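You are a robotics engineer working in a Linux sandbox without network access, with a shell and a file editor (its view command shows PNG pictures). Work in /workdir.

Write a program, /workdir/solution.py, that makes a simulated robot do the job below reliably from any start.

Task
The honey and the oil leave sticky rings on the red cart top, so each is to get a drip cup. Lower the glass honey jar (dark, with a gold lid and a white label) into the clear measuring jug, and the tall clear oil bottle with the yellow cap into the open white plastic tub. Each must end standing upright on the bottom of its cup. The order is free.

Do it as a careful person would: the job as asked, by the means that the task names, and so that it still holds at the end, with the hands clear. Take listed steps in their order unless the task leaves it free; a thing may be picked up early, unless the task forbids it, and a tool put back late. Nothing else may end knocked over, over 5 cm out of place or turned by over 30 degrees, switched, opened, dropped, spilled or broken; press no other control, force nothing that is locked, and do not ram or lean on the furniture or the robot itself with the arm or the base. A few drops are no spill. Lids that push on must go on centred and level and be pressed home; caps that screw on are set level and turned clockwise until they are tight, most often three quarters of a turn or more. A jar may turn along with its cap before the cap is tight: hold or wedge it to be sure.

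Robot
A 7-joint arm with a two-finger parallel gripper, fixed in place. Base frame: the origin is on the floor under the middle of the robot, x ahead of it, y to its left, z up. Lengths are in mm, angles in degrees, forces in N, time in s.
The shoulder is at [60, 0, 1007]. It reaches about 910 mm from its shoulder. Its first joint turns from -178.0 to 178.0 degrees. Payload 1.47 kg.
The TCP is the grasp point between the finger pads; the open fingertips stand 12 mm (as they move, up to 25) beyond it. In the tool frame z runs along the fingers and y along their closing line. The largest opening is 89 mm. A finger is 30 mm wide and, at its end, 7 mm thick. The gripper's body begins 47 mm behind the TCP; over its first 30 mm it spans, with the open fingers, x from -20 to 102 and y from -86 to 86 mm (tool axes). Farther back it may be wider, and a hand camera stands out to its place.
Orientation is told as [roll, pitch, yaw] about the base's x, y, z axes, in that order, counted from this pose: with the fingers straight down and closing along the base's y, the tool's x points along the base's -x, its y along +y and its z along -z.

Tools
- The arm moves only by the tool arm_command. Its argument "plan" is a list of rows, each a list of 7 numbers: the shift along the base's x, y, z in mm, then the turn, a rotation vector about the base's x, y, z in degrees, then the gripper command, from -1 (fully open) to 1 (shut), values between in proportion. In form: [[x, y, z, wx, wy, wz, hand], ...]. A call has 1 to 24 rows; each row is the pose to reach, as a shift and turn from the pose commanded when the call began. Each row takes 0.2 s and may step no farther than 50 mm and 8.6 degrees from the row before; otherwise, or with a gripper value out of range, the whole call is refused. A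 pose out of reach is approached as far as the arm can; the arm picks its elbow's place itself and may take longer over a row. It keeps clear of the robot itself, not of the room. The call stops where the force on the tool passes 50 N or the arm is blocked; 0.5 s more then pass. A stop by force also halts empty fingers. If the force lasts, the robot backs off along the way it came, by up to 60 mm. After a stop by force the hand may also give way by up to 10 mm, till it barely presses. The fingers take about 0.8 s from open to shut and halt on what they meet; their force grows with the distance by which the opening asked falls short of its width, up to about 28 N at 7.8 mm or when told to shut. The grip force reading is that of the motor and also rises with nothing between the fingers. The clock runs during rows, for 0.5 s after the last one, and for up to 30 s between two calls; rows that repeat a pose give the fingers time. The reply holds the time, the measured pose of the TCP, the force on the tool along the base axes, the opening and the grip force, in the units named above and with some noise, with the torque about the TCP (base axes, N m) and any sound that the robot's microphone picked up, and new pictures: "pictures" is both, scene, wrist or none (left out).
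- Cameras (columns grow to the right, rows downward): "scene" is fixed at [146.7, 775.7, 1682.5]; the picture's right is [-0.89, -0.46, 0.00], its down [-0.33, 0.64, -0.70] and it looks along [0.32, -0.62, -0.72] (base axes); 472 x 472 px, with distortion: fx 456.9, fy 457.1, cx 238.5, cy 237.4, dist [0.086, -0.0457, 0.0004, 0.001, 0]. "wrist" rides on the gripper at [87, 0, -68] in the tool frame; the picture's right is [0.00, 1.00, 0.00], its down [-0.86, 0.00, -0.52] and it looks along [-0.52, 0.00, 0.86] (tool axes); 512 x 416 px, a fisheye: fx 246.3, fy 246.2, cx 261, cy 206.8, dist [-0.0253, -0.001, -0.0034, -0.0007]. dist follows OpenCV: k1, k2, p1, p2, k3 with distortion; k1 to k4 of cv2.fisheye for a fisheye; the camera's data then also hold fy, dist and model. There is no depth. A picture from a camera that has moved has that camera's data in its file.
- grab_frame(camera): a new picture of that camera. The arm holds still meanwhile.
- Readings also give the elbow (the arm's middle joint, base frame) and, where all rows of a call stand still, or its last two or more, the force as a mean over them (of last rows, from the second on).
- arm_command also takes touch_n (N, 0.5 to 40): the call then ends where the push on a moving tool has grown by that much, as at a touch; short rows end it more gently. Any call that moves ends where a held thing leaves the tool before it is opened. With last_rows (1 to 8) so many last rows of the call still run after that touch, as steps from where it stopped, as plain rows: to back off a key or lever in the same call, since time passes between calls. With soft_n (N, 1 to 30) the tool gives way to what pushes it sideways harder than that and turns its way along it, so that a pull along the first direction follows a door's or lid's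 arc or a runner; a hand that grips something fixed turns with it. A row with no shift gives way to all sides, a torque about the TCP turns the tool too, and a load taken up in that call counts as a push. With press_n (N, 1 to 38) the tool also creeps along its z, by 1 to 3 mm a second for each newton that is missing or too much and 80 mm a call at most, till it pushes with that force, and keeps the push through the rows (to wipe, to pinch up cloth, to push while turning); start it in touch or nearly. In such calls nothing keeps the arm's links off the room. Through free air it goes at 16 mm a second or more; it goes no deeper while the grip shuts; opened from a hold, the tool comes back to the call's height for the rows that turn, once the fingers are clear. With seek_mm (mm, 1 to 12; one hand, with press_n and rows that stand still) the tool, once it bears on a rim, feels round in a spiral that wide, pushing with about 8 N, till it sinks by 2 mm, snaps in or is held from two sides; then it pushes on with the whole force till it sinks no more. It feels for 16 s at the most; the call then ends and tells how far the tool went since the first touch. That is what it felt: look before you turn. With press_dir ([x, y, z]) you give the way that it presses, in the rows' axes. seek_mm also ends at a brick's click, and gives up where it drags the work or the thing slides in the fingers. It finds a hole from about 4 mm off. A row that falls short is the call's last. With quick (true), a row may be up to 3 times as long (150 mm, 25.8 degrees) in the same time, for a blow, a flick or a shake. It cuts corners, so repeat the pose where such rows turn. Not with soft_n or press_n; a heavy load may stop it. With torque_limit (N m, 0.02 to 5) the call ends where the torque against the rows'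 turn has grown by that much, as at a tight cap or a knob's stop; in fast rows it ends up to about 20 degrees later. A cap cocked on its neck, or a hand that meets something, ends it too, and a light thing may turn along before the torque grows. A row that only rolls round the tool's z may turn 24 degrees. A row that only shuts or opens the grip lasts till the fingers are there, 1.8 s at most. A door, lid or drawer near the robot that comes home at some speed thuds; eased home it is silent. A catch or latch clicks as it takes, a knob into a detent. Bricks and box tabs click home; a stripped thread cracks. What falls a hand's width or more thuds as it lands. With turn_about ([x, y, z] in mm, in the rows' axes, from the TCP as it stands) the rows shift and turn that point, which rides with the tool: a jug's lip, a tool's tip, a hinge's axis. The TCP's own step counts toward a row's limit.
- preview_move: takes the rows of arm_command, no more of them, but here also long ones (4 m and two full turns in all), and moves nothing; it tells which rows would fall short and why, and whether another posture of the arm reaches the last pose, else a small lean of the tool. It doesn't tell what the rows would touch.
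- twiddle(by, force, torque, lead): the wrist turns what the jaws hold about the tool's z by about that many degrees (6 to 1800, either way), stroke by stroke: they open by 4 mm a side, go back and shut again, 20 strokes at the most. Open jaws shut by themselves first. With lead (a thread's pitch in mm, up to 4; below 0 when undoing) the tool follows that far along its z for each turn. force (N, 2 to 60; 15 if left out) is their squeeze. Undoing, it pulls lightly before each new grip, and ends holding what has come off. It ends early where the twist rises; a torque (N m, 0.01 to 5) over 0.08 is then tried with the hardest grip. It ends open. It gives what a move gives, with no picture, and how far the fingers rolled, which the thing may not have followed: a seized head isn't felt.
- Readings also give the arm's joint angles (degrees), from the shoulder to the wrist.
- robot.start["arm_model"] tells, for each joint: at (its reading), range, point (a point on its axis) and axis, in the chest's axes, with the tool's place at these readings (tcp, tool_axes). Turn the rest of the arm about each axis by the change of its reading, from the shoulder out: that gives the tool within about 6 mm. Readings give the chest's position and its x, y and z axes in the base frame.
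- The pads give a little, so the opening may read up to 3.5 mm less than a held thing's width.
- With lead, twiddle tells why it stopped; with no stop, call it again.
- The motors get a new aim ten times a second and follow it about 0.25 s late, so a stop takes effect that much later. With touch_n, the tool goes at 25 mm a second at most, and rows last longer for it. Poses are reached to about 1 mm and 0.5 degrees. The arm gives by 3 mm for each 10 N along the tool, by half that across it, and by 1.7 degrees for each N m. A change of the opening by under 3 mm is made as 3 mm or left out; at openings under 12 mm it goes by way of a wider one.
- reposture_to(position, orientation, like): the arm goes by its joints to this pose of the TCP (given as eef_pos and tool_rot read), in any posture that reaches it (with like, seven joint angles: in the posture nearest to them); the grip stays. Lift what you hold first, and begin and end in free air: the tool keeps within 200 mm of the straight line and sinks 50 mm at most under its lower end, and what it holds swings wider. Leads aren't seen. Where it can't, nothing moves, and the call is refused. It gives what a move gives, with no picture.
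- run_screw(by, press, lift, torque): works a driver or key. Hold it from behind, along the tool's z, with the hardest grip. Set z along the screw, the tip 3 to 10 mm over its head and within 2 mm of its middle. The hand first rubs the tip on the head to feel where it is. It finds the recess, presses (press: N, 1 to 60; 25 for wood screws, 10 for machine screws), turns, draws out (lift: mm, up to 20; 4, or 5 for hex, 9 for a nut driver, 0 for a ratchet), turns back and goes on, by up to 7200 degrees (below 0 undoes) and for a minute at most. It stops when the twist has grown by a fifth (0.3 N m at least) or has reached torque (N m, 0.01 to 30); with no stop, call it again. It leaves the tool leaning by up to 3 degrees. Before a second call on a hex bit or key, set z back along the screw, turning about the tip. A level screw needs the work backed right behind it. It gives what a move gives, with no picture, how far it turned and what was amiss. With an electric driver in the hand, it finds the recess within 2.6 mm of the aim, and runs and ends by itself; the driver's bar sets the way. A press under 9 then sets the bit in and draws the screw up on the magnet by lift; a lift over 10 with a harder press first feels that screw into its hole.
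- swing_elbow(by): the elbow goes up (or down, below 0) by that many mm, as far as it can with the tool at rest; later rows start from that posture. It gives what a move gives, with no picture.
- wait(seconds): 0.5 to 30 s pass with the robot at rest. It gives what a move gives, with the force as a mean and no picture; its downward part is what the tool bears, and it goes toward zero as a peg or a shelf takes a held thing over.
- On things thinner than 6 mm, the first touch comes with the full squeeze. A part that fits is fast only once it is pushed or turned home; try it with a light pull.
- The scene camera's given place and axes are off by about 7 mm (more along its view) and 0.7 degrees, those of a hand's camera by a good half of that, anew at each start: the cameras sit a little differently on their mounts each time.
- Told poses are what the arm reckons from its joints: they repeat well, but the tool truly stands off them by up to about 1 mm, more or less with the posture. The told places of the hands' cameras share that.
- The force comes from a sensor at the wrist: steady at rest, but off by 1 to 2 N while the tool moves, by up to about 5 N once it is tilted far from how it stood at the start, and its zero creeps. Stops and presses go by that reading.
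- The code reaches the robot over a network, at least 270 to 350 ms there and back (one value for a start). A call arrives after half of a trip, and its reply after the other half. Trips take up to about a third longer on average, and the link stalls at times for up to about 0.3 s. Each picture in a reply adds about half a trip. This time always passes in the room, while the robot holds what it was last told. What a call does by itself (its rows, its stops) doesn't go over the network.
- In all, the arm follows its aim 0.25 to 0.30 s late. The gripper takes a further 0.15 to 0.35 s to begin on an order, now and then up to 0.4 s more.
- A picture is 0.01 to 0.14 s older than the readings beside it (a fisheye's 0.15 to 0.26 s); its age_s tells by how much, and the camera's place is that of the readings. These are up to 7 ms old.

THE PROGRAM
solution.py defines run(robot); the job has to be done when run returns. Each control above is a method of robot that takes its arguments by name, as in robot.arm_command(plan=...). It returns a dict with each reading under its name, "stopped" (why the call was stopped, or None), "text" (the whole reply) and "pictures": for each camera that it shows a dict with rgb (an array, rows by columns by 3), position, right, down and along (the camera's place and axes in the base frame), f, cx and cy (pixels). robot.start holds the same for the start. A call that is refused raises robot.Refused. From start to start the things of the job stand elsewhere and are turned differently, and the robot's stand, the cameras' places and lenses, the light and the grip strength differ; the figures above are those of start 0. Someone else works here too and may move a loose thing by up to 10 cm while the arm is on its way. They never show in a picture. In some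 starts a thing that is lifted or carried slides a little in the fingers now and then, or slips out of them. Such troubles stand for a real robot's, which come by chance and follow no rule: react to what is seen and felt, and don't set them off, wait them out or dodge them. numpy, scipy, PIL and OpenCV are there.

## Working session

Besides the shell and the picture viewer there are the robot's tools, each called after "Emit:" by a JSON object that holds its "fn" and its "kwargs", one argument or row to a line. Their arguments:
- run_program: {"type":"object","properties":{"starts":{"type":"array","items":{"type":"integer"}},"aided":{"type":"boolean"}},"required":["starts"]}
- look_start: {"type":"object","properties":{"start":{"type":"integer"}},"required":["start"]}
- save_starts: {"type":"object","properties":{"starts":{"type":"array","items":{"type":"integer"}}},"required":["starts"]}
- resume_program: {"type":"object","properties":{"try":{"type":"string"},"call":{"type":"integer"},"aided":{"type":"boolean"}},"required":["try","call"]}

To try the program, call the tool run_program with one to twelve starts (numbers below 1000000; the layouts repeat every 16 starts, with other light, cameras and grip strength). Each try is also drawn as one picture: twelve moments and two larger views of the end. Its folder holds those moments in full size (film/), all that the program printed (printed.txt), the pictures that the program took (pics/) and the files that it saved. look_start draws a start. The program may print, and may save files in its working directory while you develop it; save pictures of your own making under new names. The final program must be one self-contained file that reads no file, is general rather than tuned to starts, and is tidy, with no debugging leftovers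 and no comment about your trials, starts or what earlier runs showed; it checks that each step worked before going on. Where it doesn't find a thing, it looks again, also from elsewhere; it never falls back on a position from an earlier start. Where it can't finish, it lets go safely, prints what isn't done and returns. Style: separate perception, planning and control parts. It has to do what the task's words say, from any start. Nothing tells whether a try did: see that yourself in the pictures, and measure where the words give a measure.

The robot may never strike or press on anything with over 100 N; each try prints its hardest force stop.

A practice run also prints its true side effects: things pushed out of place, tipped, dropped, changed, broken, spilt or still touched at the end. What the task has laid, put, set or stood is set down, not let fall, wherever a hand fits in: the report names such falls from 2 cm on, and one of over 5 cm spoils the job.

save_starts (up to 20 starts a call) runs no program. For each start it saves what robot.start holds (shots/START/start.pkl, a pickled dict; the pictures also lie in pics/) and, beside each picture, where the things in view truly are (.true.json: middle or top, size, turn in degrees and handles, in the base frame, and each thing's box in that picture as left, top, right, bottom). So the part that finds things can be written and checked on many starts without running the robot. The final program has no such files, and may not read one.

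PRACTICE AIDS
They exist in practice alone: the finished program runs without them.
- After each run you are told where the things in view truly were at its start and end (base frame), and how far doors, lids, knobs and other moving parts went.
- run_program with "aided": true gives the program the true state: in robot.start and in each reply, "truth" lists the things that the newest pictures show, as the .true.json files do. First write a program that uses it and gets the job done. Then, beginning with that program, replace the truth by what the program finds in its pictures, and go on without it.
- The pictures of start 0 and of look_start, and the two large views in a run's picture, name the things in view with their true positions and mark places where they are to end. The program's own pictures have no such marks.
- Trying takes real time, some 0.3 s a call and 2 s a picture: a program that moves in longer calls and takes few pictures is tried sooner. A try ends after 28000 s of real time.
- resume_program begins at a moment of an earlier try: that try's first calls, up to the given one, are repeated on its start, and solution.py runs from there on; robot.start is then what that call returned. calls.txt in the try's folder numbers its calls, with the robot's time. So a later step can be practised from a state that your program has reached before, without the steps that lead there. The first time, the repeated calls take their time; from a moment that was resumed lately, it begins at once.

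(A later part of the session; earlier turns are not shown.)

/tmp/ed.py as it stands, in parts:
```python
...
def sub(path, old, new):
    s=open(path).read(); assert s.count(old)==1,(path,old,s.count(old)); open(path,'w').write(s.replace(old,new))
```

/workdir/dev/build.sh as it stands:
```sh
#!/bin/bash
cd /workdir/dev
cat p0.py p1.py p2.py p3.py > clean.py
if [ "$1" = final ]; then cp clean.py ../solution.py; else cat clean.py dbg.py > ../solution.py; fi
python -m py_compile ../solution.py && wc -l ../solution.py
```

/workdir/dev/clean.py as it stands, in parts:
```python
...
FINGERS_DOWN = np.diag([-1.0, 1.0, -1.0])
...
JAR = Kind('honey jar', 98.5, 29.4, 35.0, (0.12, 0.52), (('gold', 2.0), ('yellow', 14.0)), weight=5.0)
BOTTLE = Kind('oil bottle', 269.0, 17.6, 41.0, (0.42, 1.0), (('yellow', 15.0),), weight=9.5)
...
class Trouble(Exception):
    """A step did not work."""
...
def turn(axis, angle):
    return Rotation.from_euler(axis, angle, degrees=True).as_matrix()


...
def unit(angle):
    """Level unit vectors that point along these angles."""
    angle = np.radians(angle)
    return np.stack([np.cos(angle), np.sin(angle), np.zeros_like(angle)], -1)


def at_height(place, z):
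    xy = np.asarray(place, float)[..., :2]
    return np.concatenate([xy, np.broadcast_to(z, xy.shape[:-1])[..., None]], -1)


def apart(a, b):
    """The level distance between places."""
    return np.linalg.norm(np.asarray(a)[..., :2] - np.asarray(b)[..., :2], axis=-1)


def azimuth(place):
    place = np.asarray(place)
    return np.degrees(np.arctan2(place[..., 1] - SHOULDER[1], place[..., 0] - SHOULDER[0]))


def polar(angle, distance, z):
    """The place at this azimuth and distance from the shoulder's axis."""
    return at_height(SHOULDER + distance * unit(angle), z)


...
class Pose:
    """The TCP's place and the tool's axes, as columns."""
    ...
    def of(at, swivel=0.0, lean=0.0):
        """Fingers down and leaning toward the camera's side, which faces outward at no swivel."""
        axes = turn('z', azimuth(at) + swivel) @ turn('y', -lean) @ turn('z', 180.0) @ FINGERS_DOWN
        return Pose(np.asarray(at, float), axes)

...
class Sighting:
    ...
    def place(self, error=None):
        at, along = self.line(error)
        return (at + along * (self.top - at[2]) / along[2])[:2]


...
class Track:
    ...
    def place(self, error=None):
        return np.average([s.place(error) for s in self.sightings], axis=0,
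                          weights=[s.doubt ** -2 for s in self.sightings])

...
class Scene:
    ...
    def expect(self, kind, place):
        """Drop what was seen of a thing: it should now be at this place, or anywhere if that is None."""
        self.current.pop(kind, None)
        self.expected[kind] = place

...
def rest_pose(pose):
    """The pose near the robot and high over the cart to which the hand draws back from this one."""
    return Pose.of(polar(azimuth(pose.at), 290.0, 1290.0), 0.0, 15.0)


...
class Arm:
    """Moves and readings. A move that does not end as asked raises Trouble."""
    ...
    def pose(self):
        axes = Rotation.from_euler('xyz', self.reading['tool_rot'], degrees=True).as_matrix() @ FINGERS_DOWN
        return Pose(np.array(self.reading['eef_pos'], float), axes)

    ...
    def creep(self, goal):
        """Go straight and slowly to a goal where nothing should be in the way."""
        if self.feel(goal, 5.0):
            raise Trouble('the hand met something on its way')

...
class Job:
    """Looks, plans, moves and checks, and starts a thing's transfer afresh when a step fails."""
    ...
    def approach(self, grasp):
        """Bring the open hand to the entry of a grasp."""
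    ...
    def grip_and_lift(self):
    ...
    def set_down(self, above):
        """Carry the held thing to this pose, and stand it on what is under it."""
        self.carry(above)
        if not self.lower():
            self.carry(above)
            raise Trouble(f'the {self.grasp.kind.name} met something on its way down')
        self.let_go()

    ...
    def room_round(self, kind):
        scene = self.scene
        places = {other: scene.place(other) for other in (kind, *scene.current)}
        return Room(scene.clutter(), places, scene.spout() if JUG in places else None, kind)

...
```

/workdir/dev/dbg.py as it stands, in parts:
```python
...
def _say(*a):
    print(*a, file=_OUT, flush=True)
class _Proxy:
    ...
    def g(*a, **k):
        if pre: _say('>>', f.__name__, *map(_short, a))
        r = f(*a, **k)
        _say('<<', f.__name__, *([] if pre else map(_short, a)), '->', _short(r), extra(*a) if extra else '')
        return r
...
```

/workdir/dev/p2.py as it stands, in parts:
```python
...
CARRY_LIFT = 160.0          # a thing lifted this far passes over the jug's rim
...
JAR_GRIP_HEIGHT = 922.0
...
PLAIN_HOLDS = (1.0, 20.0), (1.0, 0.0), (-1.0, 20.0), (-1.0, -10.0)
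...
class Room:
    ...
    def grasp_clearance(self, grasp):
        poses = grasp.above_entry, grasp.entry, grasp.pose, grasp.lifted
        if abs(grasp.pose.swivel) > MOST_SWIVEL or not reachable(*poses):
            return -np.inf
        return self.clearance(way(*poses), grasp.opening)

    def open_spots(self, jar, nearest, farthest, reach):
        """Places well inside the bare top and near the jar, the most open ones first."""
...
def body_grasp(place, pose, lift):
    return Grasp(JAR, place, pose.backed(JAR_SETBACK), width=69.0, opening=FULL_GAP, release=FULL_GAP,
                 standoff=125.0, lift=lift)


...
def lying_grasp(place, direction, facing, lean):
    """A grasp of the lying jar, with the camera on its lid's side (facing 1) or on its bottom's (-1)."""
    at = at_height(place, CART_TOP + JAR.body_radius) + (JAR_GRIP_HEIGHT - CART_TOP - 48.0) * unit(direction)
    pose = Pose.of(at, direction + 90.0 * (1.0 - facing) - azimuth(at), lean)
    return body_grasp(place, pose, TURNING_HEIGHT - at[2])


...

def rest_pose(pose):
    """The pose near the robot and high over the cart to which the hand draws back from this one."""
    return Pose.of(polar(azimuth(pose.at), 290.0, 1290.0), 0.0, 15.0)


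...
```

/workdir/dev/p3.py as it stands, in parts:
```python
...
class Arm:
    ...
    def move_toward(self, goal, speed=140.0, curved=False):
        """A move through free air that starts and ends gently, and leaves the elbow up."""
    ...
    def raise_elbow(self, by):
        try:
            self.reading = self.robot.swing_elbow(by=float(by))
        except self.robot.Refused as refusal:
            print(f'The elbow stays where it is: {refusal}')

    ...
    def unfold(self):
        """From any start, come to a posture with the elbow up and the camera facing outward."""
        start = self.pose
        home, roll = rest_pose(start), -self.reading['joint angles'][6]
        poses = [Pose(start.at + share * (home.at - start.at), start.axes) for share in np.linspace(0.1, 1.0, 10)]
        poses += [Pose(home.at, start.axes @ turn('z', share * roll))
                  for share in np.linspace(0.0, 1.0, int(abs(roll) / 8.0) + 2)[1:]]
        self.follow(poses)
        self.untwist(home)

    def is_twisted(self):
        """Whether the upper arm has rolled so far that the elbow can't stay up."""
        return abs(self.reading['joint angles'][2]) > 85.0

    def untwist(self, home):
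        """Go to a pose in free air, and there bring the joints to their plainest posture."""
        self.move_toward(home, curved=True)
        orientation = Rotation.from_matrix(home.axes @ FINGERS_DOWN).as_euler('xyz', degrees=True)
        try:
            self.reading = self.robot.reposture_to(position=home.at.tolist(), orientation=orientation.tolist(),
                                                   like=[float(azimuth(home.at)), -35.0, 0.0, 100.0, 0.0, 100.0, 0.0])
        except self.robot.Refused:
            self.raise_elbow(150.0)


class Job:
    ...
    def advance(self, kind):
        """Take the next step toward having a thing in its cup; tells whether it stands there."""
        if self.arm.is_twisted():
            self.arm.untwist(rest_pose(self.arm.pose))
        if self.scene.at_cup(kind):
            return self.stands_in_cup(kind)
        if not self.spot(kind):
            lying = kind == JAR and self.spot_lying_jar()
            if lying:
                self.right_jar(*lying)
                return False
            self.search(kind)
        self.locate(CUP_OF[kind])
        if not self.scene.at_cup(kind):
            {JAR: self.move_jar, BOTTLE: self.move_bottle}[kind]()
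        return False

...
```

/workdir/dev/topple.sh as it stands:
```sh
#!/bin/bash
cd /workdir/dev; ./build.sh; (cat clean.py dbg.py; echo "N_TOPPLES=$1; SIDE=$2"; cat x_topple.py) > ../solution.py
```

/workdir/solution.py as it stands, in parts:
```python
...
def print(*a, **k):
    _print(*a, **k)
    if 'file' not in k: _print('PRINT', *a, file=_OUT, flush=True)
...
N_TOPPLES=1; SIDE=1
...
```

```bash
cd /workdir; cat > dev/ev.sh <<'EOF'
#!/bin/bash
# events of a trace, with the last TRUTH before each
grep -nE "PRINT|TRUTH (jar|jug)|plan_righting|find_lying|TOPPLED|plan_fetch|plan_lid|>> survey" /workdir/runs/$1/trace.txt | cut -c1-170 | awk '/TRUTH/{t=$0;next} {if(t)print t; t=""; print}' | head -${2:-60}
EOF
chmod +x dev/ev.sh; dev/ev.sh 029_start232; dev/ev.sh 029_start238
```

```text
2:      TRUTH jug [473.0, 110.0, 932.0, 41.0] [173.0, 120.0, 145.0]
10:>> survey  (white tub measuring jug oil bottle honey jar)
54:<< plan_lid_grasp  [ 602.6 -151.6] [462.6 101.2] 220.0 -> (Grasp([ 602.6 -151.6] sw=-120 lean=0) 30.0) 
76:      TRUTH jar [649.0, -198.0, 908.0, -136.0] [70.0, 70.0, 96.0]
80:TOPPLED toward -45.800000000000004
81:PRINT Starting afresh with the honey jar: toppled on purpose.
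118:<< plan_lid_grasp  [ 649.3 -196.3] [462.1 100.8] 220.0 -> (None -inf) 
119:<< plan_fetch (Grasp([ 649.3 -196.3] sw=0 lean=45) ([ 620. -120.]) 30.0)
139:      TRUTH jar [626.0, -122.0, 908.0, -128.0] [70.0, 70.0, 96.0]
142:PRINT Starting afresh with the honey jar: the arm fell short of its goal.
147:      TRUTH jar [629.0, -121.0, 908.0, -129.0] [70.0, 70.0, 96.0]
182:<< plan_lid_grasp  [ 629.6 -120.8] [462.  100.8] 220.0 -> (Grasp([ 629.6 -120.8] sw=-105 lean=0) 27.2) 
201:      TRUTH jar [634.0, -122.0, 908.0, -130.0] [70.0, 70.0, 96.0]
204:PRINT Starting afresh with the honey jar: the honey jar does not hang freely in the hand.
241:<< plan_lid_grasp  [ 634.  -121.6] [462.1 100.7] 220.0 -> (Grasp([ 634.  -121.6] sw=-90 lean=0) 19.1) 
260:      TRUTH jar [640.0, -125.0, 908.0, -128.0] [70.0, 70.0, 96.0]
263:PRINT Starting afresh with the honey jar: the honey jar does not hang freely in the hand.
300:<< plan_lid_grasp  [ 640.2 -124. ] [462.  100.7] 220.0 -> (Grasp([ 640.2 -124. ] sw=-90 lean=0) 18.8) 
335:      TRUTH jar [459.0, 97.0, 912.0, -76.0] [70.0, 70.0, 96.0]
426:PRINT The honey jar stands in the measuring jug.
427:PRINT The oil bottle stands in the white tub.
2:      TRUTH jug [359.0, 152.0, 932.0, 128.0] [173.0, 120.0, 145.0]
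10:>> survey  (white tub measuring jug oil bottle honey jar)
57:<< plan_lid_grasp  [694.3 -86.8] [367.8 138.2] 308.0 -> (None -inf) 
58:<< plan_fetch (Grasp([694.3 -86.8] sw=75 lean=55) ([ 600. -120.]) 30.0)
85:      TRUTH jar [601.0, -119.0, 908.0, 25.0] [70.0, 70.0, 96.0]
124:<< plan_lid_grasp  [ 600.8 -120.4] [368.1 138.9] 308.0 -> (Grasp([ 600.8 -120.4] sw=-120 lean=0) 30.0) 
146:      TRUTH jar [644.0, -155.0, 908.0, 26.0] [70.0, 70.0, 96.0]
150:TOPPLED toward -42.79965093450406
151:PRINT Starting afresh with the honey jar: toppled on purpose.
189:<< plan_lid_grasp  [ 643.7 -155.7] [368.2 139.4] 308.0 -> (None -inf) 
190:<< plan_fetch (Grasp([ 643.7 -155.7] sw=0 lean=45) ([ 600. -120.]) 30.0)
215:      TRUTH jar [600.0, -120.0, 908.0, 28.0] [70.0, 70.0, 96.0]
251:<< plan_lid_grasp  [ 600.9 -121.5] [368.2 139.4] 308.0 -> (Grasp([ 600.9 -121.5] sw=-120 lean=0) 30.0) 
289:      TRUTH jar [371.0, 137.0, 912.0, -162.0] [70.0, 70.0, 96.0]
381:PRINT The honey jar stands in the measuring jug.
382:PRINT The oil bottle stands in the white tub.
```

```bash
cd /workdir; sed -n 119,152p runs/029_start232/trace.txt | grep -v "confirm\|grab" | cut -c1-190
```

```text
<< plan_fetch (Grasp([ 649.3 -196.3] sw=0 lean=45) ([ 620. -120.]) 30.0)
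>> approach  Grasp([ 649.3 -196.3] sw=0 lean=45)
   #71 arm_command n=16 t=140.0 p=[562.9, -167.3, 1128.8] F=[-0.3, -0.4, -0.1] gap=88.7 q=[2, -20, -19, 130, -15, 25, 10] ez=1299 
   #72 arm_command n=3 t=141.6 p=[562.8, -167.4, 1128.7] F=[-0.3, -0.2, -0.1] gap=88.7 q=[2, -20, -19, 130, -15, 25, 10] ez=1299 
   #73 arm_command n=23 t=147.2 p=[561.9, -166.5, 1013.5] F=[-0.3, -0.1, -0.1] gap=88.7 q=[-3, -12, -18, 143, -19, 4, 16] ez=1304 
<< approach -> None 
   #75 arm_command n=15 t=151.9 p=[612.2, -184.4, 961.1] F=[-0.5, 0.0, 0.1] gap=88.7 q=[-4, 5, -11, 135, 20, -5, -17] ez=1295 
   #77 arm_command n=11 t=155.7 p=[646.5, -196.1, 925.2] F=[-0.5, -0.5, 0.3] gap=88.7 q=[-18, 15, 4, 128, 25, -8, -22] ez=1276 
   #79 wait n=0 t=157.7 p=[645.7, -195.2, 925.5] F=[-0.1, -0.1, -0.2] gap=88.7 q=[-18, 15, 4, 128, 25, -8, -22] ez=1277 
   #80 arm_command n=3 t=159.8 p=[645.7, -195.7, 925.8] F=[0.0, -0.4, 0.1] gap=69.7 q=[-18, 15, 4, 128, 25, -8, -22] ez=1277 
      TRUTH jar [650.0, -196.0, 925.0, -136.0] [70.0, 70.0, 96.0]
   #81 arm_command n=6 t=162.1 p=[646.5, -194.8, 943.1] F=[-0.3, -0.3, -4.8] gap=69.7 q=[-11, 13, -3, 128, 24, -5, -21] ez=1281 
   #82 wait n=0 t=163.5 p=[646.5, -194.8, 942.9] F=[-0.4, -0.2, -5.0] gap=69.7 q=[-12, 13, -3, 128, 24, -5, -21] ez=1281 
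   #83 arm_command n=1 t=164.8 p=[644.8, -195.6, 943.3] F=[-0.1, -0.5, -4.7] gap=69.7 q=[-14, 12, -1, 128, 24, -6, -22] ez=1282 
      TRUTH jar [626.0, -122.0, 908.0, -128.0] [70.0, 70.0, 96.0]
   #84 arm_command n=8 t=168.1 p=[617.4, -119.6, 948.8] F=[-0.9, -1.7, 4.6] gap=64.4 q=[-7, 4, 0, 138, 24, -8, -20] ez=1295 
   #85 arm_command n=2 t=169.5 p=[617.2, -119.6, 948.8] F=[-1.5, -0.9, 10.2] gap=64.4 q=[-14, 4, 6, 138, 24, -9, -20] ez=1295 
PRINT Starting afresh with the honey jar: the arm fell short of its goal.
>> recover 
   #86 wait n=0 t=171.9 p=[617.3, -119.6, 948.8] F=[-1.9, -2.0, 9.7] gap=64.4 q=[-14, 4, 6, 138, 23, -9, -20] ez=1295 
   #87 wait n=0 t=173.3 p=[617.3, -119.5, 948.8] F=[-1.8, -2.1, 9.6] gap=64.4 q=[-14, 4, 6, 138, 23, -9, -20] ez=1295 
>> let_go 
      TRUTH jar [629.0, -121.0, 908.0, -129.0] [70.0, 70.0, 96.0]
   #88 arm_command n=3 t=176.5 p=[617.0, -118.8, 952.0] F=[-0.1, -0.3, 0.0] gap=88.7 q=[-17, 4, 9, 138, 23, -9, -20] ez=1296 
   #89 arm_command n=9 t=179.3 p=[554.5, -105.7, 999.2] F=[-0.1, 0.1, 0.0] gap=88.7 q=[-6, -14, -7, 148, -9, 1, 7] ez=1304 
   #90 arm_command n=3 t=180.9 p=[555.4, -105.9, 1013.1] F=[-0.5, -0.4, 0.2] gap=88.7 q=[-8, -16, -6, 148, -10, 2, 8] ez=1303 
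   #91 arm_command n=6 t=183.1 p=[554.7, -105.9, 1128.8] F=[-0.2, -0.3, -0.2] gap=88.7 q=[-4, -24, -8, 135, -6, 23, 4] ez=1295 
   #92 arm_command n=3 t=184.7 p=[554.8, -106.0, 1128.5] F=[-0.3, -0.2, -0.2] gap=88.7 q=[-4, -24, -8, 135, -6, 23, 4] ez=1295 
```

```bash
cd /workdir/dev; cat > x_topple.py <<'EOF'

# ---- lay the jar on its side before the first lid lift (development only) ----
_pick = Job.pick; _left = [N_TOPPLES]
def _pick2(self, g):
    if g.kind != JAR or g.lift != CARRY_LIFT or not _left[0]: return _pick(self, g)
    _left[0] -= 1; room = self.room_round(JAR); jar = g.place
    side = SIDE or (1, -1)[int(abs(self.scene.place(BOTTLE)[0]) // 20) % 2]
    d = side * np.sign(g.pose.axes[:, 1] @ unit(azimuth(jar))) * g.pose.axes[:, 1]
    where, direction = jar + 88 * d[:2], np.degrees(np.arctan2(d[1], d[0]))
    take = max((body_grasp(jar, Pose.of(at_height(jar, JAR_GRIP_HEIGHT), sw, 65.0), 33.0) for sw in (30., 45., 60.)), key=room.grasp_clearance)
    mid = max(((s, t) for s in room.open_spots(jar, 330., 540., 400.)[:18:3] for t in azimuth(s) + np.array([-110., -95., -80.])),
              key=lambda st: room.grasp_clearance(lying_grasp(*st, 1.0, -25.0)) - 0.01 * apart(st[0], jar))
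    _pick(self, take); self.grasp = leave = lying_grasp(*mid, 1.0, -25.0); self.set_down(leave.lifted)
    hold = max(PLAIN_HOLDS, key=lambda h: min(room.grasp_clearance(lying_grasp(*mid, *h)), room.grasp_clearance(lying_grasp(where, direction, *h))) - 0.01 * abs(lying_grasp(where, direction, *h).pose.swivel - lying_grasp(*mid, *h).pose.swivel))
    take, leave = lying_grasp(*mid, *hold), lying_grasp(where, direction, *hold)
    _say('TOPPLED', mid, where, direction, hold, room.grasp_clearance(take), room.grasp_clearance(leave))
    if min(room.grasp_clearance(take), room.grasp_clearance(leave)) > 0:
        self.approach(take); self.arm.creep(take.pose); self.grip_and_lift(); self.grasp = leave; self.set_down(leave.lifted)
    self.scene.expect(JAR, jar)
    raise Trouble('toppled on purpose')
Job.pick = _pick2
EOF
./topple.sh 1 1
```

```text
1364 ../solution.py
```

Emit:
{"fn": "run_program", "kwargs": {
  "starts": [248,254],
  "aided": true
}}

```text
start 248: the program ran to its end; ended at 566 s after 254 calls; force stops 0; side effects: none; picture: runs/030_start248/film.png
truly, at the start (base frame, mm): honey jar middle [601.0, -152.0, 908.0], turned -143.0 degrees; measuring jug middle [473.0, 110.0, 932.0], turned 41.0 degrees; sunflower oil bottle middle [384.0, 455.0, 993.0], turned 45.0 degrees; water tub middle [262.0, 313.0, 910.0], turned -95.0 degrees; yellow oil cap middle [384.0, 455.0, 1122.0], turned 45.0 degrees; ladle middle [694.0, 102.0, 1046.0], turned -95.0 degrees; thermostat dial middle [666.0, 52.0, 933.0], turned to 0.0 degrees (shut 0.0, open 240.0)
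truly, at the end (base frame, mm): honey jar middle [459.0, 96.0, 912.0], turned -78.0 degrees; measuring jug middle [473.0, 110.0, 932.0], turned 41.0 degrees; sunflower oil bottle middle [260.0, 316.0, 997.0], turned 122.0 degrees; water tub middle [262.0, 313.0, 910.0], turned -95.0 degrees; yellow oil cap middle [260.0, 316.0, 1125.0], turned 122.0 degrees
truly, parts that move: thermostat dial turns from 0 (shut) to 240 (open) degrees: 0 at the start, 0 to 0 on the way, 0 at the end; griddle power switch turns from -14 (shut) to 14 (open) degrees: -14 at the start, -14 to -14 on the way, -14 at the end
Starting afresh with the honey jar: toppled on purpose.
Starting afresh with the honey jar: the arm fell short of its goal.
The honey jar stands in the measuring jug.
The oil bottle stands in the white tub.

start 254: the program ran to its end; ended at 512 s after 236 calls; force stops 0; side effects: none; picture: runs/030_start254/film.png
truly, at the start (base frame, mm): honey jar middle [694.0, -85.0, 908.0], turned 31.0 degrees; measuring jug middle [359.0, 152.0, 932.0], turned 128.0 degrees; sunflower oil bottle middle [382.0, 569.0, 993.0], turned -96.0 degrees; water tub middle [218.0, 314.0, 910.0], turned 48.0 degrees; ladle middle [659.0, 137.0, 1046.0], turned -95.0 degrees; yellow oil cap middle [382.0, 569.0, 1122.0], turned -96.0 degrees; paper tray middle [531.0, 465.0, 981.0], turned -41.0 degrees; paper tray middle [531.0, 465.0, 979.0], turned -41.0 degrees; paper tray middle [531.0, 465.0, 977.0], turned -41.0 degrees; paper tray middle [531.0, 465.0, 975.0], turned -41.0 degrees; paper tray middle [531.0, 465.0, 973.0], turned -41.0 degrees; paper tray middle [531.0, 465.0, 971.0], turned -41.0 degrees; thermostat dial middle [631.0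, 87.0, 933.0], turned to 0.0 degrees (shut 0.0, open 240.0); paper tray pack middle [531.0, 465.0, 940.0], turned -41.0 degrees
truly, at the end (base frame, mm): honey jar middle [370.0, 136.0, 912.0], turned -31.0 degrees; measuring jug middle [359.0, 152.0, 932.0], turned 128.0 degrees; sunflower oil bottle middle [218.0, 314.0, 997.0], turned -17.0 degrees; water tub middle [218.0, 314.0, 910.0], turned 48.0 degrees; yellow oil cap middle [218.0, 314.0, 1125.0], turned -17.0 degrees
truly, parts that move: thermostat dial turns from 0 (shut) to 240 (open) degrees: 0 at the start, 0 to 0 on the way, 0 at the end; griddle power switch turns from -14 (shut) to 14 (open) degrees: -14 at the start, -14 to -14 on the way, -14 at the end
Starting afresh with the honey jar: the honey jar does not hang freely in the hand.
Starting afresh with the honey jar: the arm stopped in row 24: the held thing left the tool; the commanded pose is now the measured one.
The honey jar stands in the measuring jug.
The oil bottle stands in the white tub.
```

```bash
cd /workdir; dev/ev.sh 030_start248; dev/ev.sh 030_start254; grep -B8 -A3 "fell short" runs/030_start248/trace.txt | cut -c1-190
```

```text
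2:      TRUTH jug [473.0, 110.0, 932.0, 41.0] [173.0, 120.0, 145.0]
10:>> survey  (white tub measuring jug oil bottle honey jar)
54:<< plan_lid_grasp  [ 602.2 -153.4] [462.8  99.1] 220.0 -> (Grasp([ 602.2 -153.4] sw=-120 lean=0) 30.0) 
90:      TRUTH jar [588.0, -103.0, 895.0, 147.0] [70.0, 70.0, 96.0]
96:TOPPLED (array([ 580., -100.]), np.float64(-120.88552705465874)) [ 663.55975426 -216.46732771] -45.795643326353385 (1.0, 20.0) 3.0838663349011597 19.06030737921401
119:      TRUTH jar [664.0, -216.0, 894.0, -136.0] [70.0, 70.0, 96.0]
128:PRINT Starting afresh with the honey jar: toppled on purpose.
148:<< find_lying_jar (   ) [ 602.2 -153.4] 220.0 -> ([ 664.7 -218.4] 312.0) 
155:<< find_lying_jar (  ) [ 664.7 -218.4] 60.0 -> ([ 662.2 -215.9] 312.0) 
157:<< plan_righting  [ 662.2 -215.9] 312.0 -> (Grasp([ 662.2 -215.9] sw=-28 lean=20) Grasp([ 580. -100.] sw=-78 lean=20)) 
177:      TRUTH jar [580.0, -101.0, 894.0, -179.0] [70.0, 70.0, 96.0]
205:<< find_lying_jar (   ) [580.2 -99.1] 220.0 -> ([580.2 -99.1] 268.0) 
212:<< find_lying_jar (  ) [580.2 -99.1] 60.0 -> ([580.2 -99.1] 268.0) 
214:<< plan_righting  [580.2 -99.1] 268.0 -> (Grasp([580.2 -99.1] sw=-79 lean=-25) Grasp([ 580. -100.] sw=30 lean=65)) 
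239:      TRUTH jar [582.0, -101.0, 908.0, -146.0] [70.0, 70.0, 96.0]
279:<< plan_lid_grasp  [ 582.5 -102.3] [461.5  99.3] 220.0 -> (Grasp([ 582.5 -102.3] sw=-105 lean=0) 20.8) 
285:PRINT Starting afresh with the honey jar: the arm fell short of its goal.
313:<< plan_lid_grasp  [ 582.3 -102.3] [461.4  99.4] 220.0 -> (Grasp([ 582.3 -102.3] sw=-105 lean=0) 20.8) 
348:      TRUTH jar [459.0, 96.0, 912.0, -78.0] [70.0, 70.0, 96.0]
440:PRINT The honey jar stands in the measuring jug.
441:PRINT The oil bottle stands in the white tub.
2:      TRUTH jug [359.0, 152.0, 932.0, 128.0] [173.0, 120.0, 145.0]
10:>> survey  (white tub measuring jug oil bottle honey jar)
54:<< plan_lid_grasp  [694.4 -88.1] [368.6 138.1] 308.0 -> (None -inf) 
55:<< plan_fetch (Grasp([694.4 -88.1] sw=75 lean=55) ([ 580. -120.]) 28.4)
82:      TRUTH jar [581.0, -118.0, 908.0, 21.0] [70.0, 70.0, 96.0]
121:<< plan_lid_grasp  [ 581.1 -120.1] [367.9 139. ] 308.0 -> (Grasp([ 581.1 -120.1] sw=-120 lean=0) 30.0) 
158:      TRUTH jar [580.0, -92.0, 895.0, -31.0] [70.0, 70.0, 96.0]
164:TOPPLED (array([ 580., -100.]), np.float64(-120.88552705465874)) [ 645.51500015 -180.0809757 ] -42.97686590664896 (1.0, 20.0) 5.956556291995739 19.06030737921401
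173:      TRUTH jar [583.0, -94.0, 894.0, -27.0] [70.0, 70.0, 96.0]
178:PRINT Starting afresh with the honey jar: the honey jar does not hang freely in the hand.
207:<< find_lying_jar (   ) [ 580.5 -100.2] 220.0 -> ([583.  -92.7] 240.0) 
214:<< find_lying_jar (  ) [583.  -92.7] 60.0 -> ([583.  -92.7] 240.0) 
216:<< plan_righting  [583.  -92.7] 240.0 -> (Grasp([583.  -92.7] sw=72 lean=55) Grasp([520. -40.] sw=-60 lean=-35)) 
234:      TRUTH jar [541.0, -63.0, 908.0, 164.0] [70.0, 70.0, 96.0]
236:PRINT Starting afresh with the honey jar: the arm stopped in row 24: the held thing left the tool; the commanded pose is now the measured one.
274:<< plan_lid_grasp  [541.  -64.4] [367.7 139. ] 308.0 -> (Grasp([541.  -64.4] sw=-120 lean=0) 21.6) 
312:      TRUTH jar [369.0, 136.0, 912.0, -31.0] [70.0, 70.0, 96.0]
404:PRINT The honey jar stands in the measuring jug.
405:PRINT The oil bottle stands in the white tub.
<< confirm  measuring jug  -> True [461.5  99.3] last [462.2  99.3] q=0.77 d=1.16 n=12
<< spot -> True 
<< plan_lid_grasp  [ 582.5 -102.3] [461.5  99.3] 220.0 -> (Grasp([ 582.5 -102.3] sw=-105 lean=0) 20.8) 
>> approach  Grasp([ 582.5 -102.3] sw=-105 lean=0)
   #168 arm_command n=24 t=363.0 p=[441.6, 63.3, 1172.8] F=[-0.3, 0.7, -0.2] gap=88.8 q=[74, 43, -117, 82, -136, -95, 175] ez=1237 
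   #169 swing_elbow n=0 t=364.2 p=[441.6, 63.3, 1172.8] F=[-0.3, 0.7, -0.1] gap=88.8 q=[74, 43, -117, 82, -136, -95, 175] ez=1237 
   #170 arm_command n=20 t=365.5 p=[441.8, 61.2, 1171.5] F=[-0.4, 0.7, 0.0] gap=88.8 q=[74, 43, -117, 82, -136, -95, 176] ez=1236 
   #171 swing_elbow n=0 t=366.8 p=[441.8, 61.3, 1171.5] F=[-0.4, 0.8, 0.1] gap=88.8 q=[74, 43, -117, 82, -136, -95, 176] ez=1236 
PRINT Starting afresh with the honey jar: the arm fell short of its goal.
>> recover 
   #172 wait n=0 t=369.1 p=[441.8, 61.3, 1171.5] F=[-0.2, 0.7, 0.0] gap=88.8 q=[74, 43, -117, 82, -136, -95, 176] ez=1236 
<< recover -> None 
```

```bash
cd /workdir; sed -n 214,292p runs/030_start248/trace.txt | grep "^   #" | grep -v grab | sed -E 's/F=\[[^]]*\] //; s/ t=[0-9.]+//' | cut -c1-150; grep -h -o "q=\[[^]]*\] ez" runs/02[2-9]_start*/trace.txt | tr -d 'q=[],ez' | awk '{a3=$3<0?-$3:$3; a5=$5<0?-$5:$5; h3[int(a3/15)]++; h5[int(a5/15)]++} END{for(i=0;i<12;i++) print i*15, h3[i]+0, h5[i]+0}'
```

```text
   #128 arm_command n=20 p=[578.0, -167.4, 1129.3] gap=88.8 q=[-8, 30, -36, 55, 39, 113, 61] ez=1239 
   #129 arm_command n=3 p=[578.0, -167.4, 1129.4] gap=88.8 q=[-8, 30, -36, 55, 39, 113, 61] ez=1239 
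   #130 arm_command n=24 p=[578.3, -168.2, 1012.4] gap=88.8 q=[1, 26, -39, 82, 36, 93, 53] ez=1253 
   #131 arm_command n=24 p=[579.1, -117.6, 903.7] gap=88.8 q=[7, 26, -36, 99, 39, 76, 50] ez=1252 
   #132 arm_command n=1 p=[580.3, -115.5, 899.9] gap=88.8 q=[8, 26, -36, 99, 39, 75, 50] ez=1251 
   #133 wait n=0 p=[580.3, -115.4, 899.8] gap=88.8 q=[8, 26, -36, 99, 39, 75, 50] ez=1251 
   #134 arm_command n=3 p=[580.4, -115.4, 899.9] gap=67.5 q=[8, 26, -35, 99, 39, 75, 50] ez=1251 
   #135 arm_command n=6 p=[579.2, -114.7, 916.8] gap=67.5 q=[8, 24, -36, 99, 38, 76, 51] ez=1256 
   #136 wait n=0 p=[579.4, -115.0, 916.8] gap=67.5 q=[8, 24, -36, 99, 38, 76, 51] ez=1256 
   #137 arm_command n=9 p=[579.9, -115.9, 960.5] gap=67.5 q=[8, 22, -36, 94, 36, 82, 55] ez=1262 
   #138 arm_command n=24 p=[575.9, -102.0, 956.7] gap=67.5 q=[72, -26, -93, 150, -21, -19, -18] ez=1269 
   #139 arm_command n=6 p=[575.6, -101.9, 957.1] gap=67.5 q=[73, -47, -99, 148, -34, -17, -30] ez=1199 
   #140 swing_elbow n=0 p=[576.3, -102.0, 957.1] gap=67.5 q=[104, -22, -139, 137, -72, -41, 21] ez=1263 
   #141 arm_command n=1 p=[575.8, -102.0, 953.0] gap=67.5 q=[104, -23, -139, 138, -72, -41, 20] ez=1261 
   #142 arm_command n=24 p=[576.2, -101.2, 925.6] gap=67.5 q=[106, -28, -140, 139, -66, -41, 10] ez=1248 
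   #143 arm_command n=6 p=[576.4, -102.7, 923.9] gap=67.5 q=[106, -28, -140, 139, -66, -41, 10] ez=1246 stopped in row 4: the force on the tool change
   #144 arm_command n=3 p=[576.4, -102.6, 923.9] gap=88.8 q=[106, -28, -140, 139, -66, -41, 10] ez=1246 
   #145 arm_command n=12 p=[468.1, -140.0, 975.9] gap=88.8 q=[88, -10, -142, 145, -90, -55, 30] ez=1289 
   #146 arm_command n=7 p=[468.3, -139.8, 1129.6] gap=88.8 q=[87, 9, -144, 126, -102, -69, 67] ez=1303 
   #147 arm_command n=3 p=[468.4, -139.6, 1129.1] gap=88.8 q=[87, 9, -144, 126, -102, -69, 67] ez=1303 
   #148 arm_command n=14 p=[352.4, -100.5, 1267.9] gap=88.8 q=[121, 9, -152, 72, -170, -95, 167] ez=1304 
   #150 swing_elbow n=0 p=[353.2, -100.5, 1266.9] gap=88.8 q=[121, 9, -151, 72, -170, -94, 167] ez=1304 
   #151 arm_command n=7 p=[483.7, -177.6, 1200.0] gap=88.8 q=[50, 10, -86, 76, -163, -69, 168] ez=1295 
   #153 arm_command n=5 p=[561.1, -96.8, 1200.4] gap=88.8 q=[31, 26, -76, 62, -141, -77, 158] ez=1266 
   #155 arm_command n=5 p=[519.2, 5.1, 1199.5] gap=88.8 q=[73, 21, -102, 79, -144, -72, 155] ez=1285 
   #157 arm_command n=3 p=[525.6, -45.9, 1200.7] gap=88.8 q=[61, 22, -97, 76, -143, -74, 155] ez=1282 
   #159 arm_command n=5 p=[509.6, -130.8, 1200.0] gap=88.8 q=[50, 21, -96, 76, -144, -73, 156] ez=1283 
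   #161 arm_command n=7 p=[399.8, -6.3, 1199.2] gap=88.8 q=[99, 33, -142, 100, -140, -82, 141] ez=1274 
   #162 swing_elbow n=0 p=[400.1, -6.5, 1199.2] gap=88.8 q=[131, 22, -153, 97, -159, -74, 160] ez=1296 
   #164 arm_command n=5 p=[440.9, 95.3, 1200.3] gap=88.8 q=[118, 24, -133, 93, -146, -72, 152] ez=1290 
   #166 arm_command n=5 p=[357.9, 162.7, 1200.3] gap=88.8 q=[132, 32, -142, 99, -141, -81, 143] ez=1278 
   #168 arm_command n=24 p=[441.6, 63.3, 1172.8] gap=88.8 q=[74, 43, -117, 82, -136, -95, 175] ez=1237 
   #169 swing_elbow n=0 p=[441.6, 63.3, 1172.8] gap=88.8 q=[74, 43, -117, 82, -136, -95, 175] ez=1237 
   #170 arm_command n=20 p=[441.8, 61.2, 1171.5] gap=88.8 q=[74, 43, -117, 82, -136, -95, 176] ez=1236 
   #171 swing_elbow n=0 p=[441.8, 61.3, 1171.5] gap=88.8 q=[74, 43, -117, 82, -136, -95, 176] ez=1236 
   #172 wait n=0 p=[441.8, 61.3, 1171.5] gap=88.8 q=[74, 43, -117, 82, -136, -95, 176] ez=1236 
   #173 arm_command n=9 p=[397.3, 53.3, 1225.6] gap=88.8 q=[92, 22, -113, 75, -157, -94, 176] ez=1287 
   #174 reposture_to n=0 p=[346.2, 46.4, 1290.6] gap=88.8 q=[9, -33, 0, 96, 0, 102, 0] ez=1281 
   #175 arm_command n=9 p=[520.8, 3.8, 1199.6] gap=88.8 q=[5, -27, -4, 119, -2, 54, 2] ez=1292 
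0 960 1217
15 560 441
30 284 175
45 70 129
60 30 60
75 14 53
90 29 21
105 35 3
120 12 0
135 79 5
150 36 8
165 6 3
```

```bash
cd /workdir; sed -n 146,151p runs/030_start248/calls.txt | cut -c1-220; cat dev/clean.py > solution.py; cat >> solution.py <<'EOF'

def run(robot):
    arm = Arm(robot); print(robot.start['joint angles'], robot.start['eef_pos'])
    p = arm.pose
    for name, home in (('rest', rest_pose(p)), ('here', p), ('far', Pose.of(polar(azimuth(p.at), 400., 1290.), 0., 15.)),
                       ('left', Pose.of(polar(azimuth(p.at) + 25, 290., 1290.), 0., 15.)), ('high', Pose.of(polar(azimuth(p.at), 350., 1380.), 0., 35.))):
        o = Rotation.from_matrix(home.axes @ FINGERS_DOWN).as_euler('xyz', degrees=True)
        try:
            r = robot.reposture_to(position=home.at.tolist(), orientation=o.tolist(), like=[float(azimuth(home.at)), -35.0, 0.0, 100.0, 0.0, 100.0, 0.0])
            print(name, 'ok', r['joint angles']); break
        except robot.Refused as e: print(name, e)
EOF
```

```text
146 328.3 s arm_command
147 329.8 s arm_command
148 333.0 s arm_command
149 334.6 s swing_elbow
150 337.1 s arm_command
151 337.7 s grab_frame
```

Emit:
{"fn": "resume_program", "kwargs": {
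  "try": "030_start248",
  "call": 148
}}

```text
start 248: the program ran to its end; ended at 340 s after 3 calls; force stops 0; side effects: none; picture: runs/031_start248/film.png
truly, at the start (base frame, mm): honey jar middle [601.0, -152.0, 908.0], turned -143.0 degrees; measuring jug middle [473.0, 110.0, 932.0], turned 41.0 degrees; sunflower oil bottle middle [384.0, 455.0, 993.0], turned 45.0 degrees; water tub middle [262.0, 313.0, 910.0], turned -95.0 degrees; yellow oil cap middle [384.0, 455.0, 1122.0], turned 45.0 degrees; ladle middle [694.0, 102.0, 1046.0], turned -95.0 degrees; thermostat dial middle [666.0, 52.0, 933.0], turned to 0.0 degrees (shut 0.0, open 240.0)
truly, at the end (base frame, mm): honey jar middle [582.0, -102.0, 908.0], turned -146.0 degrees; measuring jug middle [473.0, 110.0, 932.0], turned 41.0 degrees; sunflower oil bottle middle [384.0, 455.0, 993.0], turned 45.0 degrees; water tub middle [262.0, 313.0, 910.0], turned -95.0 degrees; lid middle [582.0, -102.0, 952.0], turned -146.0 degrees; ladle middle [694.0, 102.0, 1046.0], turned -95.0 degrees
truly, parts that move: thermostat dial turns from 0 (shut) to 240 (open) degrees: 0 at the start, 0 to 0 on the way, 0 at the end; griddle power switch turns from -14 (shut) to 14 (open) degrees: -14 at the start, -14 to -14 on the way, -14 at the end
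[121.2, 9.1, -151.5, 71.7, -169.7, -94.6, 166.6] [352.3, -100.5, 1268.0]
rest it found no way there; nothing moved
here it found no way there; nothing moved
far ok [2.3, -15.1, -15.4, 81.3, -5.6, 98.3, 4.3]
```

```bash
cd /workdir/dev; cat > /tmp/e1.py <<'EOF'
import sys; sys.path.insert(0,'/tmp')
from ed import sub
sub('p3.py','''        self.untwist(home)

    def is_twisted(self):
        """Whether the upper arm has rolled so far that the elbow can't stay up."""
        return abs(self.reading['joint angles'][2]) > 85.0

    def untwist(self, home):
        """Go to a pose in free air, and there bring the joints to their plainest posture."""
        self.move_toward(home, curved=True)
        orientation = Rotation.from_matrix(home.axes @ FINGERS_DOWN).as_euler('xyz', degrees=True)
        try:
            self.reading = self.robot.reposture_to(position=home.at.tolist(), orientation=orientation.tolist(),
                                                   like=[float(azimuth(home.at)), -35.0, 0.0, 100.0, 0.0, 100.0, 0.0])
        except self.robot.Refused:
            self.raise_elbow(150.0)
''','''        self.untwist()

    def is_twisted(self):
        """Whether the upper arm or the forearm has rolled so far that the elbow can't stay up or the hand turn."""
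        joints = self.reading['joint angles']
        return abs(joints[2]) > 85.0 or abs(joints[4]) > 110.0

    def untwist(self):
        """Draw back into free air, and there bring the joints to their plainest posture."""
        self.move_toward(rest_pose(self.pose), curved=True)
        for distance in (290.0, 400.0, 350.0, 460.0):
            goal = rest_pose(self.pose, distance)
            orientation = Rotation.from_matrix(goal.axes @ FINGERS_DOWN).as_euler('xyz', degrees=True)
            plainest = [float(azimuth(goal.at)), -35.0, 0.0, 100.0, 0.0, 100.0, 0.0]
            try:
                self.reading = self.robot.reposture_to(position=goal.at.tolist(), orientation=orientation.tolist(),
                                                       like=plainest)
                return
            except self.robot.Refused:
                continue
        self.raise_elbow(150.0)
''')
sub('p3.py','self.arm.untwist(rest_pose(self.arm.pose))','self.arm.untwist()')
sub('p2.py','''def rest_pose(pose):
    """The pose near the robot and high over the cart to which the hand draws back from this one."""
    return Pose.of(polar(azimuth(pose.at), 290.0, 1290.0), 0.0, 15.0)''','''def rest_pose(pose, distance=290.0):
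    """The pose near the robot and high over the cart to which the hand draws back from this one."""
    return Pose.of(polar(azimuth(pose.at), distance, 1290.0), 0.0, 15.0)''')
EOF
python /tmp/e1.py; ./topple.sh 1 -1
```

```text
1370 ../solution.py
```

Emit:
{"fn": "run_program", "kwargs": {
  "starts": [263,268,269,271],
  "aided": true
}}

```text
start 263: the program ran to its end; ended at 509 s after 237 calls; force stops 0; side effects: none; picture: runs/032_start263/film.png
truly, at the start (base frame, mm): honey jar middle [548.0, -50.0, 908.0], turned -10.0 degrees; measuring jug middle [460.0, 204.0, 932.0], turned 115.0 degrees; sunflower oil bottle middle [445.0, 550.0, 993.0], turned -59.0 degrees; water tub middle [351.0, 391.0, 910.0], turned -4.0 degrees; yellow oil cap middle [445.0, 550.0, 1122.0], turned -59.0 degrees
truly, at the end (base frame, mm): measuring jug middle [460.0, 204.0, 932.0], turned 115.0 degrees; sunflower oil bottle middle [350.0, 393.0, 997.0], turned -14.0 degrees; water tub middle [352.0, 392.0, 910.0], turned -4.0 degrees; yellow oil cap middle [350.0, 393.0, 1125.0], turned -14.0 degrees
truly, parts that move: thermostat dial turns from 0 (shut) to 240 (open) degrees: 0 at the start, 0 to 0 on the way, 0 at the end; griddle power switch turns from -14 (shut) to 14 (open) degrees: -14 at the start, -14 to -14 on the way, -14 at the end; right cart cupboard door turns from 0 (shut) to 108 (open) degrees: 0 at the start, 0 to 0 on the way, 0 at the end
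Starting afresh with the honey jar: toppled on purpose.
The honey jar stands in the measuring jug.
The oil bottle stands in the white tub.

start 268: the program ran to its end; ended at 532 s after 239 calls; force stops 0; side effects: none; picture: runs/032_start268/film.png
truly, at the start (base frame, mm): honey jar middle [590.0, -62.0, 908.0], turned 158.0 degrees; measuring jug middle [368.0, 203.0, 932.0], turned 70.0 degrees; sunflower oil bottle middle [428.0, 496.0, 993.0], turned -106.0 degrees; water tub middle [243.0, 355.0, 910.0], turned 46.0 degrees; yellow oil cap middle [428.0, 496.0, 1122.0], turned -106.0 degrees
truly, at the end (base frame, mm): honey jar middle [362.0, 185.0, 912.0], turned -50.0 degrees; measuring jug middle [368.0, 203.0, 932.0], turned 70.0 degrees; sunflower oil bottle middle [243.0, 354.0, 997.0], turned -22.0 degrees; water tub middle [243.0, 355.0, 910.0], turned 46.0 degrees; yellow oil cap middle [243.0, 354.0, 1125.0], turned -22.0 degrees; lid middle [362.0, 185.0, 956.0], turned -50.0 degrees
truly, parts that move: thermostat dial turns from 0 (shut) to 240 (open) degrees: 0 at the start, 0 to 0 on the way, 0 at the end; griddle power switch turns from -14 (shut) to 14 (open) degrees: -14 at the start, -14 to -14 on the way, -14 at the end
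Starting afresh with the honey jar: toppled on purpose.
The honey jar stands in the measuring jug.
The oil bottle stands in the white tub.

start 269: the program ran to its end; ended at 361 s after 175 calls; force stops 0; side effects: none; picture: runs/032_start269/film.png
truly, at the start (base frame, mm): honey jar middle [542.0, -59.0, 908.0], turned 38.0 degrees; measuring jug middle [433.0, 102.0, 932.0], turned -116.0 degrees; sunflower oil bottle middle [440.0, 516.0, 993.0], turned -152.0 degrees; water tub middle [319.0, 309.0, 910.0], turned 117.0 degrees; yellow oil cap middle [440.0, 516.0, 1122.0], turned -152.0 degrees; paper tray middle [566.0, 429.0, 981.0], turned -41.0 degrees; paper tray middle [566.0, 429.0, 979.0], turned -41.0 degrees; paper tray middle [566.0, 429.0, 973.0], turned -41.0 degrees; paper tray middle [566.0, 429.0, 971.0], turned -41.0 degrees; paper tray pack middle [566.0, 429.0, 940.0], turned -41.0 degrees
truly, at the end (base frame, mm): honey jar middle [443.0, 118.0, 912.0], turned 126.0 degrees; measuring jug middle [433.0, 102.0, 932.0], turned -116.0 degrees; sunflower oil bottle middle [319.0, 309.0, 997.0], turned -88.0 degrees; water tub middle [319.0, 309.0, 910.0], turned 117.0 degrees; yellow oil cap middle [320.0, 309.0, 1125.0], turned -88.0 degrees
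truly, parts that move: thermostat dial turns from 0 (shut) to 240 (open) degrees: 0 at the start, 0 to 0 on the way, 0 at the end; griddle power switch turns from -14 (shut) to 14 (open) degrees: -14 at the start, -14 to -14 on the way, -14 at the end
Starting afresh with the honey jar: the honey jar does not hang freely in the hand.
The honey jar stands in the measuring jug.
The oil bottle stands in the white tub.

start 271: the program ran to its end; ended at 622 s after 281 calls; force stops 0; side effects: none; picture: runs/032_start271/film.png
truly, at the start (base frame, mm): honey jar middle [571.0, 26.0, 908.0], turned 115.0 degrees; measuring jug middle [377.0, 151.0, 932.0], turned -106.0 degrees; sunflower oil bottle middle [395.0, 455.0, 993.0], turned -170.0 degrees; water tub middle [274.0, 347.0, 910.0], turned 36.0 degrees; yellow oil cap middle [395.0, 455.0, 1122.0], turned -170.0 degrees; paper tray middle [566.0, 429.0, 981.0], turned -41.0 degrees; paper tray middle [566.0, 429.0, 979.0], turned -41.0 degrees; paper tray middle [566.0, 429.0, 977.0], turned -41.0 degrees; paper tray middle [566.0, 429.0, 975.0], turned -41.0 degrees; paper tray middle [566.0, 429.0, 973.0], turned -41.0 degrees; paper tray middle [566.0, 429.0, 971.0], turned -41.0 degrees
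truly, at the end (base frame, mm): honey jar middle [383.0, 169.0, 912.0], turned -166.0 degrees; measuring jug middle [377.0, 151.0, 932.0], turned -106.0 degrees; sunflower oil bottle middle [274.0, 347.0, 997.0], turned -90.0 degrees; water tub middle [274.0, 347.0, 910.0], turned 36.0 degrees; yellow oil cap middle [274.0, 347.0, 1125.0], turned -90.0 degrees; lid middle [383.0, 169.0, 956.0], turned -166.0 degrees
truly, parts that move: thermostat dial turns from 0 (shut) to 240 (open) degrees: 0 at the start, 0 to 0 on the way, 0 at the end; griddle power switch turns from -14 (shut) to 14 (open) degrees: -14 at the start, -14 to -14 on the way, -14 at the end
Starting afresh with the honey jar: toppled on purpose.
The honey jar stands in the measuring jug.
The oil bottle stands in the white tub.
```

```bash
cd /workdir; for s in 263 268 269 271; do echo == $s; dev/ev.sh 032_start$s | grep -v "survey\|stands in the\|TRUTH jug"; done | cut -c1-150
```

```text
== 263
54:<< plan_lid_grasp  [547.  -49.3] [465.1 191.4] 296.0 -> (Grasp([547.  -49.3] sw=45 lean=0) 10.0) 
55:<< plan_fetch (Grasp([547.  -49.3] sw=0 lean=45) ([600. -60.]) 30.0)
79:      TRUTH jar [602.0, -60.0, 908.0, -10.0] [70.0, 70.0, 96.0]
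115:<< plan_lid_grasp  [601.5 -59.3] [465.5 191.3] 294.0 -> (Grasp([601.5 -59.3] sw=-120 lean=0) 30.0) 
152:      TRUTH jar [584.0, -43.0, 895.0, 156.0] [70.0, 70.0, 96.0]
158:TOPPLED (array([580., -40.]), np.float64(-114.39870535499553)) [530.56828099  -7.25703069] 143.75188320953794 (-1.0, 20.0) 19.06030737921401 19.06
180:      TRUTH jar [531.0, -7.0, 895.0, 54.0] [70.0, 70.0, 96.0]
189:PRINT Starting afresh with the honey jar: toppled on purpose.
211:<< find_lying_jar (   ) [601.5 -59.3] 220.0 -> ([529.   -4.3] 144.0) 
218:<< find_lying_jar (  ) [529.   -4.3] 60.0 -> ([531.5  -4.3] 144.0) 
220:<< plan_righting  [531.5  -4.3] 144.0 -> (Grasp([531.5  -4.3] sw=143 lean=-25) Grasp([580. -40.] sw=60 lean=65)) 
244:      TRUTH jar [582.0, -40.0, 908.0, 10.0] [70.0, 70.0, 96.0]
282:<< plan_lid_grasp  [580.  -39.3] [465.1 191.6] 294.0 -> (Grasp([580.  -39.3] sw=-120 lean=0) 27.1) 
320:      TRUTH jar [469.0, 189.0, 912.0, 157.0] [70.0, 70.0, 96.0]
== 268
54:<< plan_lid_grasp  [591.5 -63.7] [364.3 188.1] 250.0 -> (Grasp([591.5 -63.7] sw=-135 lean=0) 21.0) 
87:      TRUTH jar [540.0, -60.0, 894.0, -28.0] [70.0, 70.0, 96.0]
96:TOPPLED (array([540., -60.]), np.float64(-117.1250163489018)) [537.10894253   5.48680336] 128.1654108846254 (1.0, 0.0) 19.0 10.697525885394207
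121:      TRUTH jar [538.0, 6.0, 894.0, -142.0] [70.0, 70.0, 96.0]
131:PRINT Starting afresh with the honey jar: toppled on purpose.
154:<< find_lying_jar (   ) [591.5 -63.7] 220.0 -> ([536.5   6.3] 128.0) 
161:<< find_lying_jar (  ) [536.5   6.3] 60.0 -> ([539.    3.8] 128.0) 
163:<< plan_righting  [539.    3.8] 128.0 -> (Grasp([539.    3.8] sw=126 lean=20) Grasp([540. -60.] sw=126 lean=20)) 
184:      TRUTH jar [540.0, -59.0, 895.0, -150.0] [70.0, 70.0, 96.0]
212:<< find_lying_jar (   ) [540.6 -60.3] 220.0 -> ([540.6 -60.3] 120.0) 
219:<< find_lying_jar (  ) [540.6 -60.3] 60.0 -> ([540.6 -60.3] 120.0) 
221:<< plan_righting  [540.6 -60.3] 120.0 -> (Grasp([540.6 -60.3] sw=126 lean=-25) Grasp([520. -40.] sw=60 lean=65)) 
242:      TRUTH jar [521.0, -39.0, 909.0, -170.0] [70.0, 70.0, 96.0]
280:<< plan_lid_grasp  [520.6 -41.3] [363.7 187.7] 250.0 -> (Grasp([520.6 -41.3] sw=-135 lean=0) 30.0) 
317:      TRUTH jar [362.0, 185.0, 912.0, -50.0] [70.0, 70.0, 96.0]
== 269
56:<< plan_lid_grasp  [540.  -59.1] [437.8 115. ] 64.0 -> (Grasp([540.  -59.1] sw=-45 lean=0) 0.0) 
57:<< plan_fetch (Grasp([540.  -59.1] sw=15 lean=35) ([ 600. -120.]) 30.0)
82:      TRUTH jar [603.0, -120.0, 908.0, 32.0] [70.0, 70.0, 96.0]
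118:<< plan_lid_grasp  [ 601.5 -120. ] [438.7 114.4] 64.0 -> (Grasp([ 601.5 -120. ] sw=-120 lean=0) 30.0) 
136:      TRUTH jar [605.0, -119.0, 908.0, 34.0] [70.0, 70.0, 96.0]
139:PRINT Starting afresh with the honey jar: the honey jar does not hang freely in the hand.
177:<< plan_lid_grasp  [ 603.8 -120.7] [439.  114.3] 64.0 -> (Grasp([ 603.8 -120.7] sw=-105 lean=0) 29.3) 
212:      TRUTH jar [442.0, 118.0, 912.0, 126.0] [70.0, 70.0, 96.0]
== 271
53:<< plan_lid_grasp  [570.7  26. ] [381.  164.8] 74.0 -> (Grasp([570.7  26. ] sw=-120 lean=0) 0.0) 
54:<< plan_fetch (Grasp([570.7  26. ] sw=30 lean=55) ([540. -60.]) 30.0)
80:      TRUTH jar [542.0, -60.0, 908.0, 104.0] [70.0, 70.0, 96.0]
116:<< plan_lid_grasp  [541.7 -60.6] [380.6 164.6] 74.0 -> (Grasp([541.7 -60.6] sw=-135 lean=0) 30.0) 
151:      TRUTH jar [550.0, -65.0, 894.0, -27.0] [70.0, 70.0, 96.0]
157:TOPPLED (array([540., -60.]), np.float64(-117.1250163489018)) [487.70704135   8.95029558] 127.83522905299318 (1.0, 20.0) 18.26649536792179 19.0603
184:      TRUTH jar [487.0, 10.0, 894.0, -143.0] [70.0, 70.0, 96.0]
193:PRINT Starting afresh with the honey jar: toppled on purpose.
216:<< find_lying_jar (   ) [541.7 -60.6] 220.0 -> ([486.7  11.9] 128.0) 
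223:<< find_lying_jar (  ) [486.7  11.9] 60.0 -> ([489.2   9.4] 128.0) 
225:<< plan_righting  [489.2   9.4] 128.0 -> (Grasp([489.2   9.4] sw=-55 lean=-10) Grasp([520. -40.] sw=97 lean=-10)) 
247:      TRUTH jar [520.0, -43.0, 895.0, -2.0] [70.0, 70.0, 96.0]
275:<< find_lying_jar (   ) [520.8 -39.1] 220.0 -> ([518.3 -41.6] 268.0) 
282:<< find_lying_jar (  ) [518.3 -41.6] 60.0 -> ([518.3 -41.6] 268.0) 
284:<< plan_righting  [518.3 -41.6] 268.0 -> (Grasp([518.3 -41.6] sw=-85 lean=-25) Grasp([560. -80.] sw=30 lean=65)) 
308:      TRUTH jar [562.0, -81.0, 908.0, 65.0] [70.0, 70.0, 96.0]
348:<< plan_lid_grasp  [562.5 -80.4] [380.6 164.6] 76.0 -> (Grasp([562.5 -80.4] sw=-135 lean=0) 30.0) 
385:      TRUTH jar [382.0, 169.0, 912.0, -166.0] [70.0, 70.0, 96.0]
```

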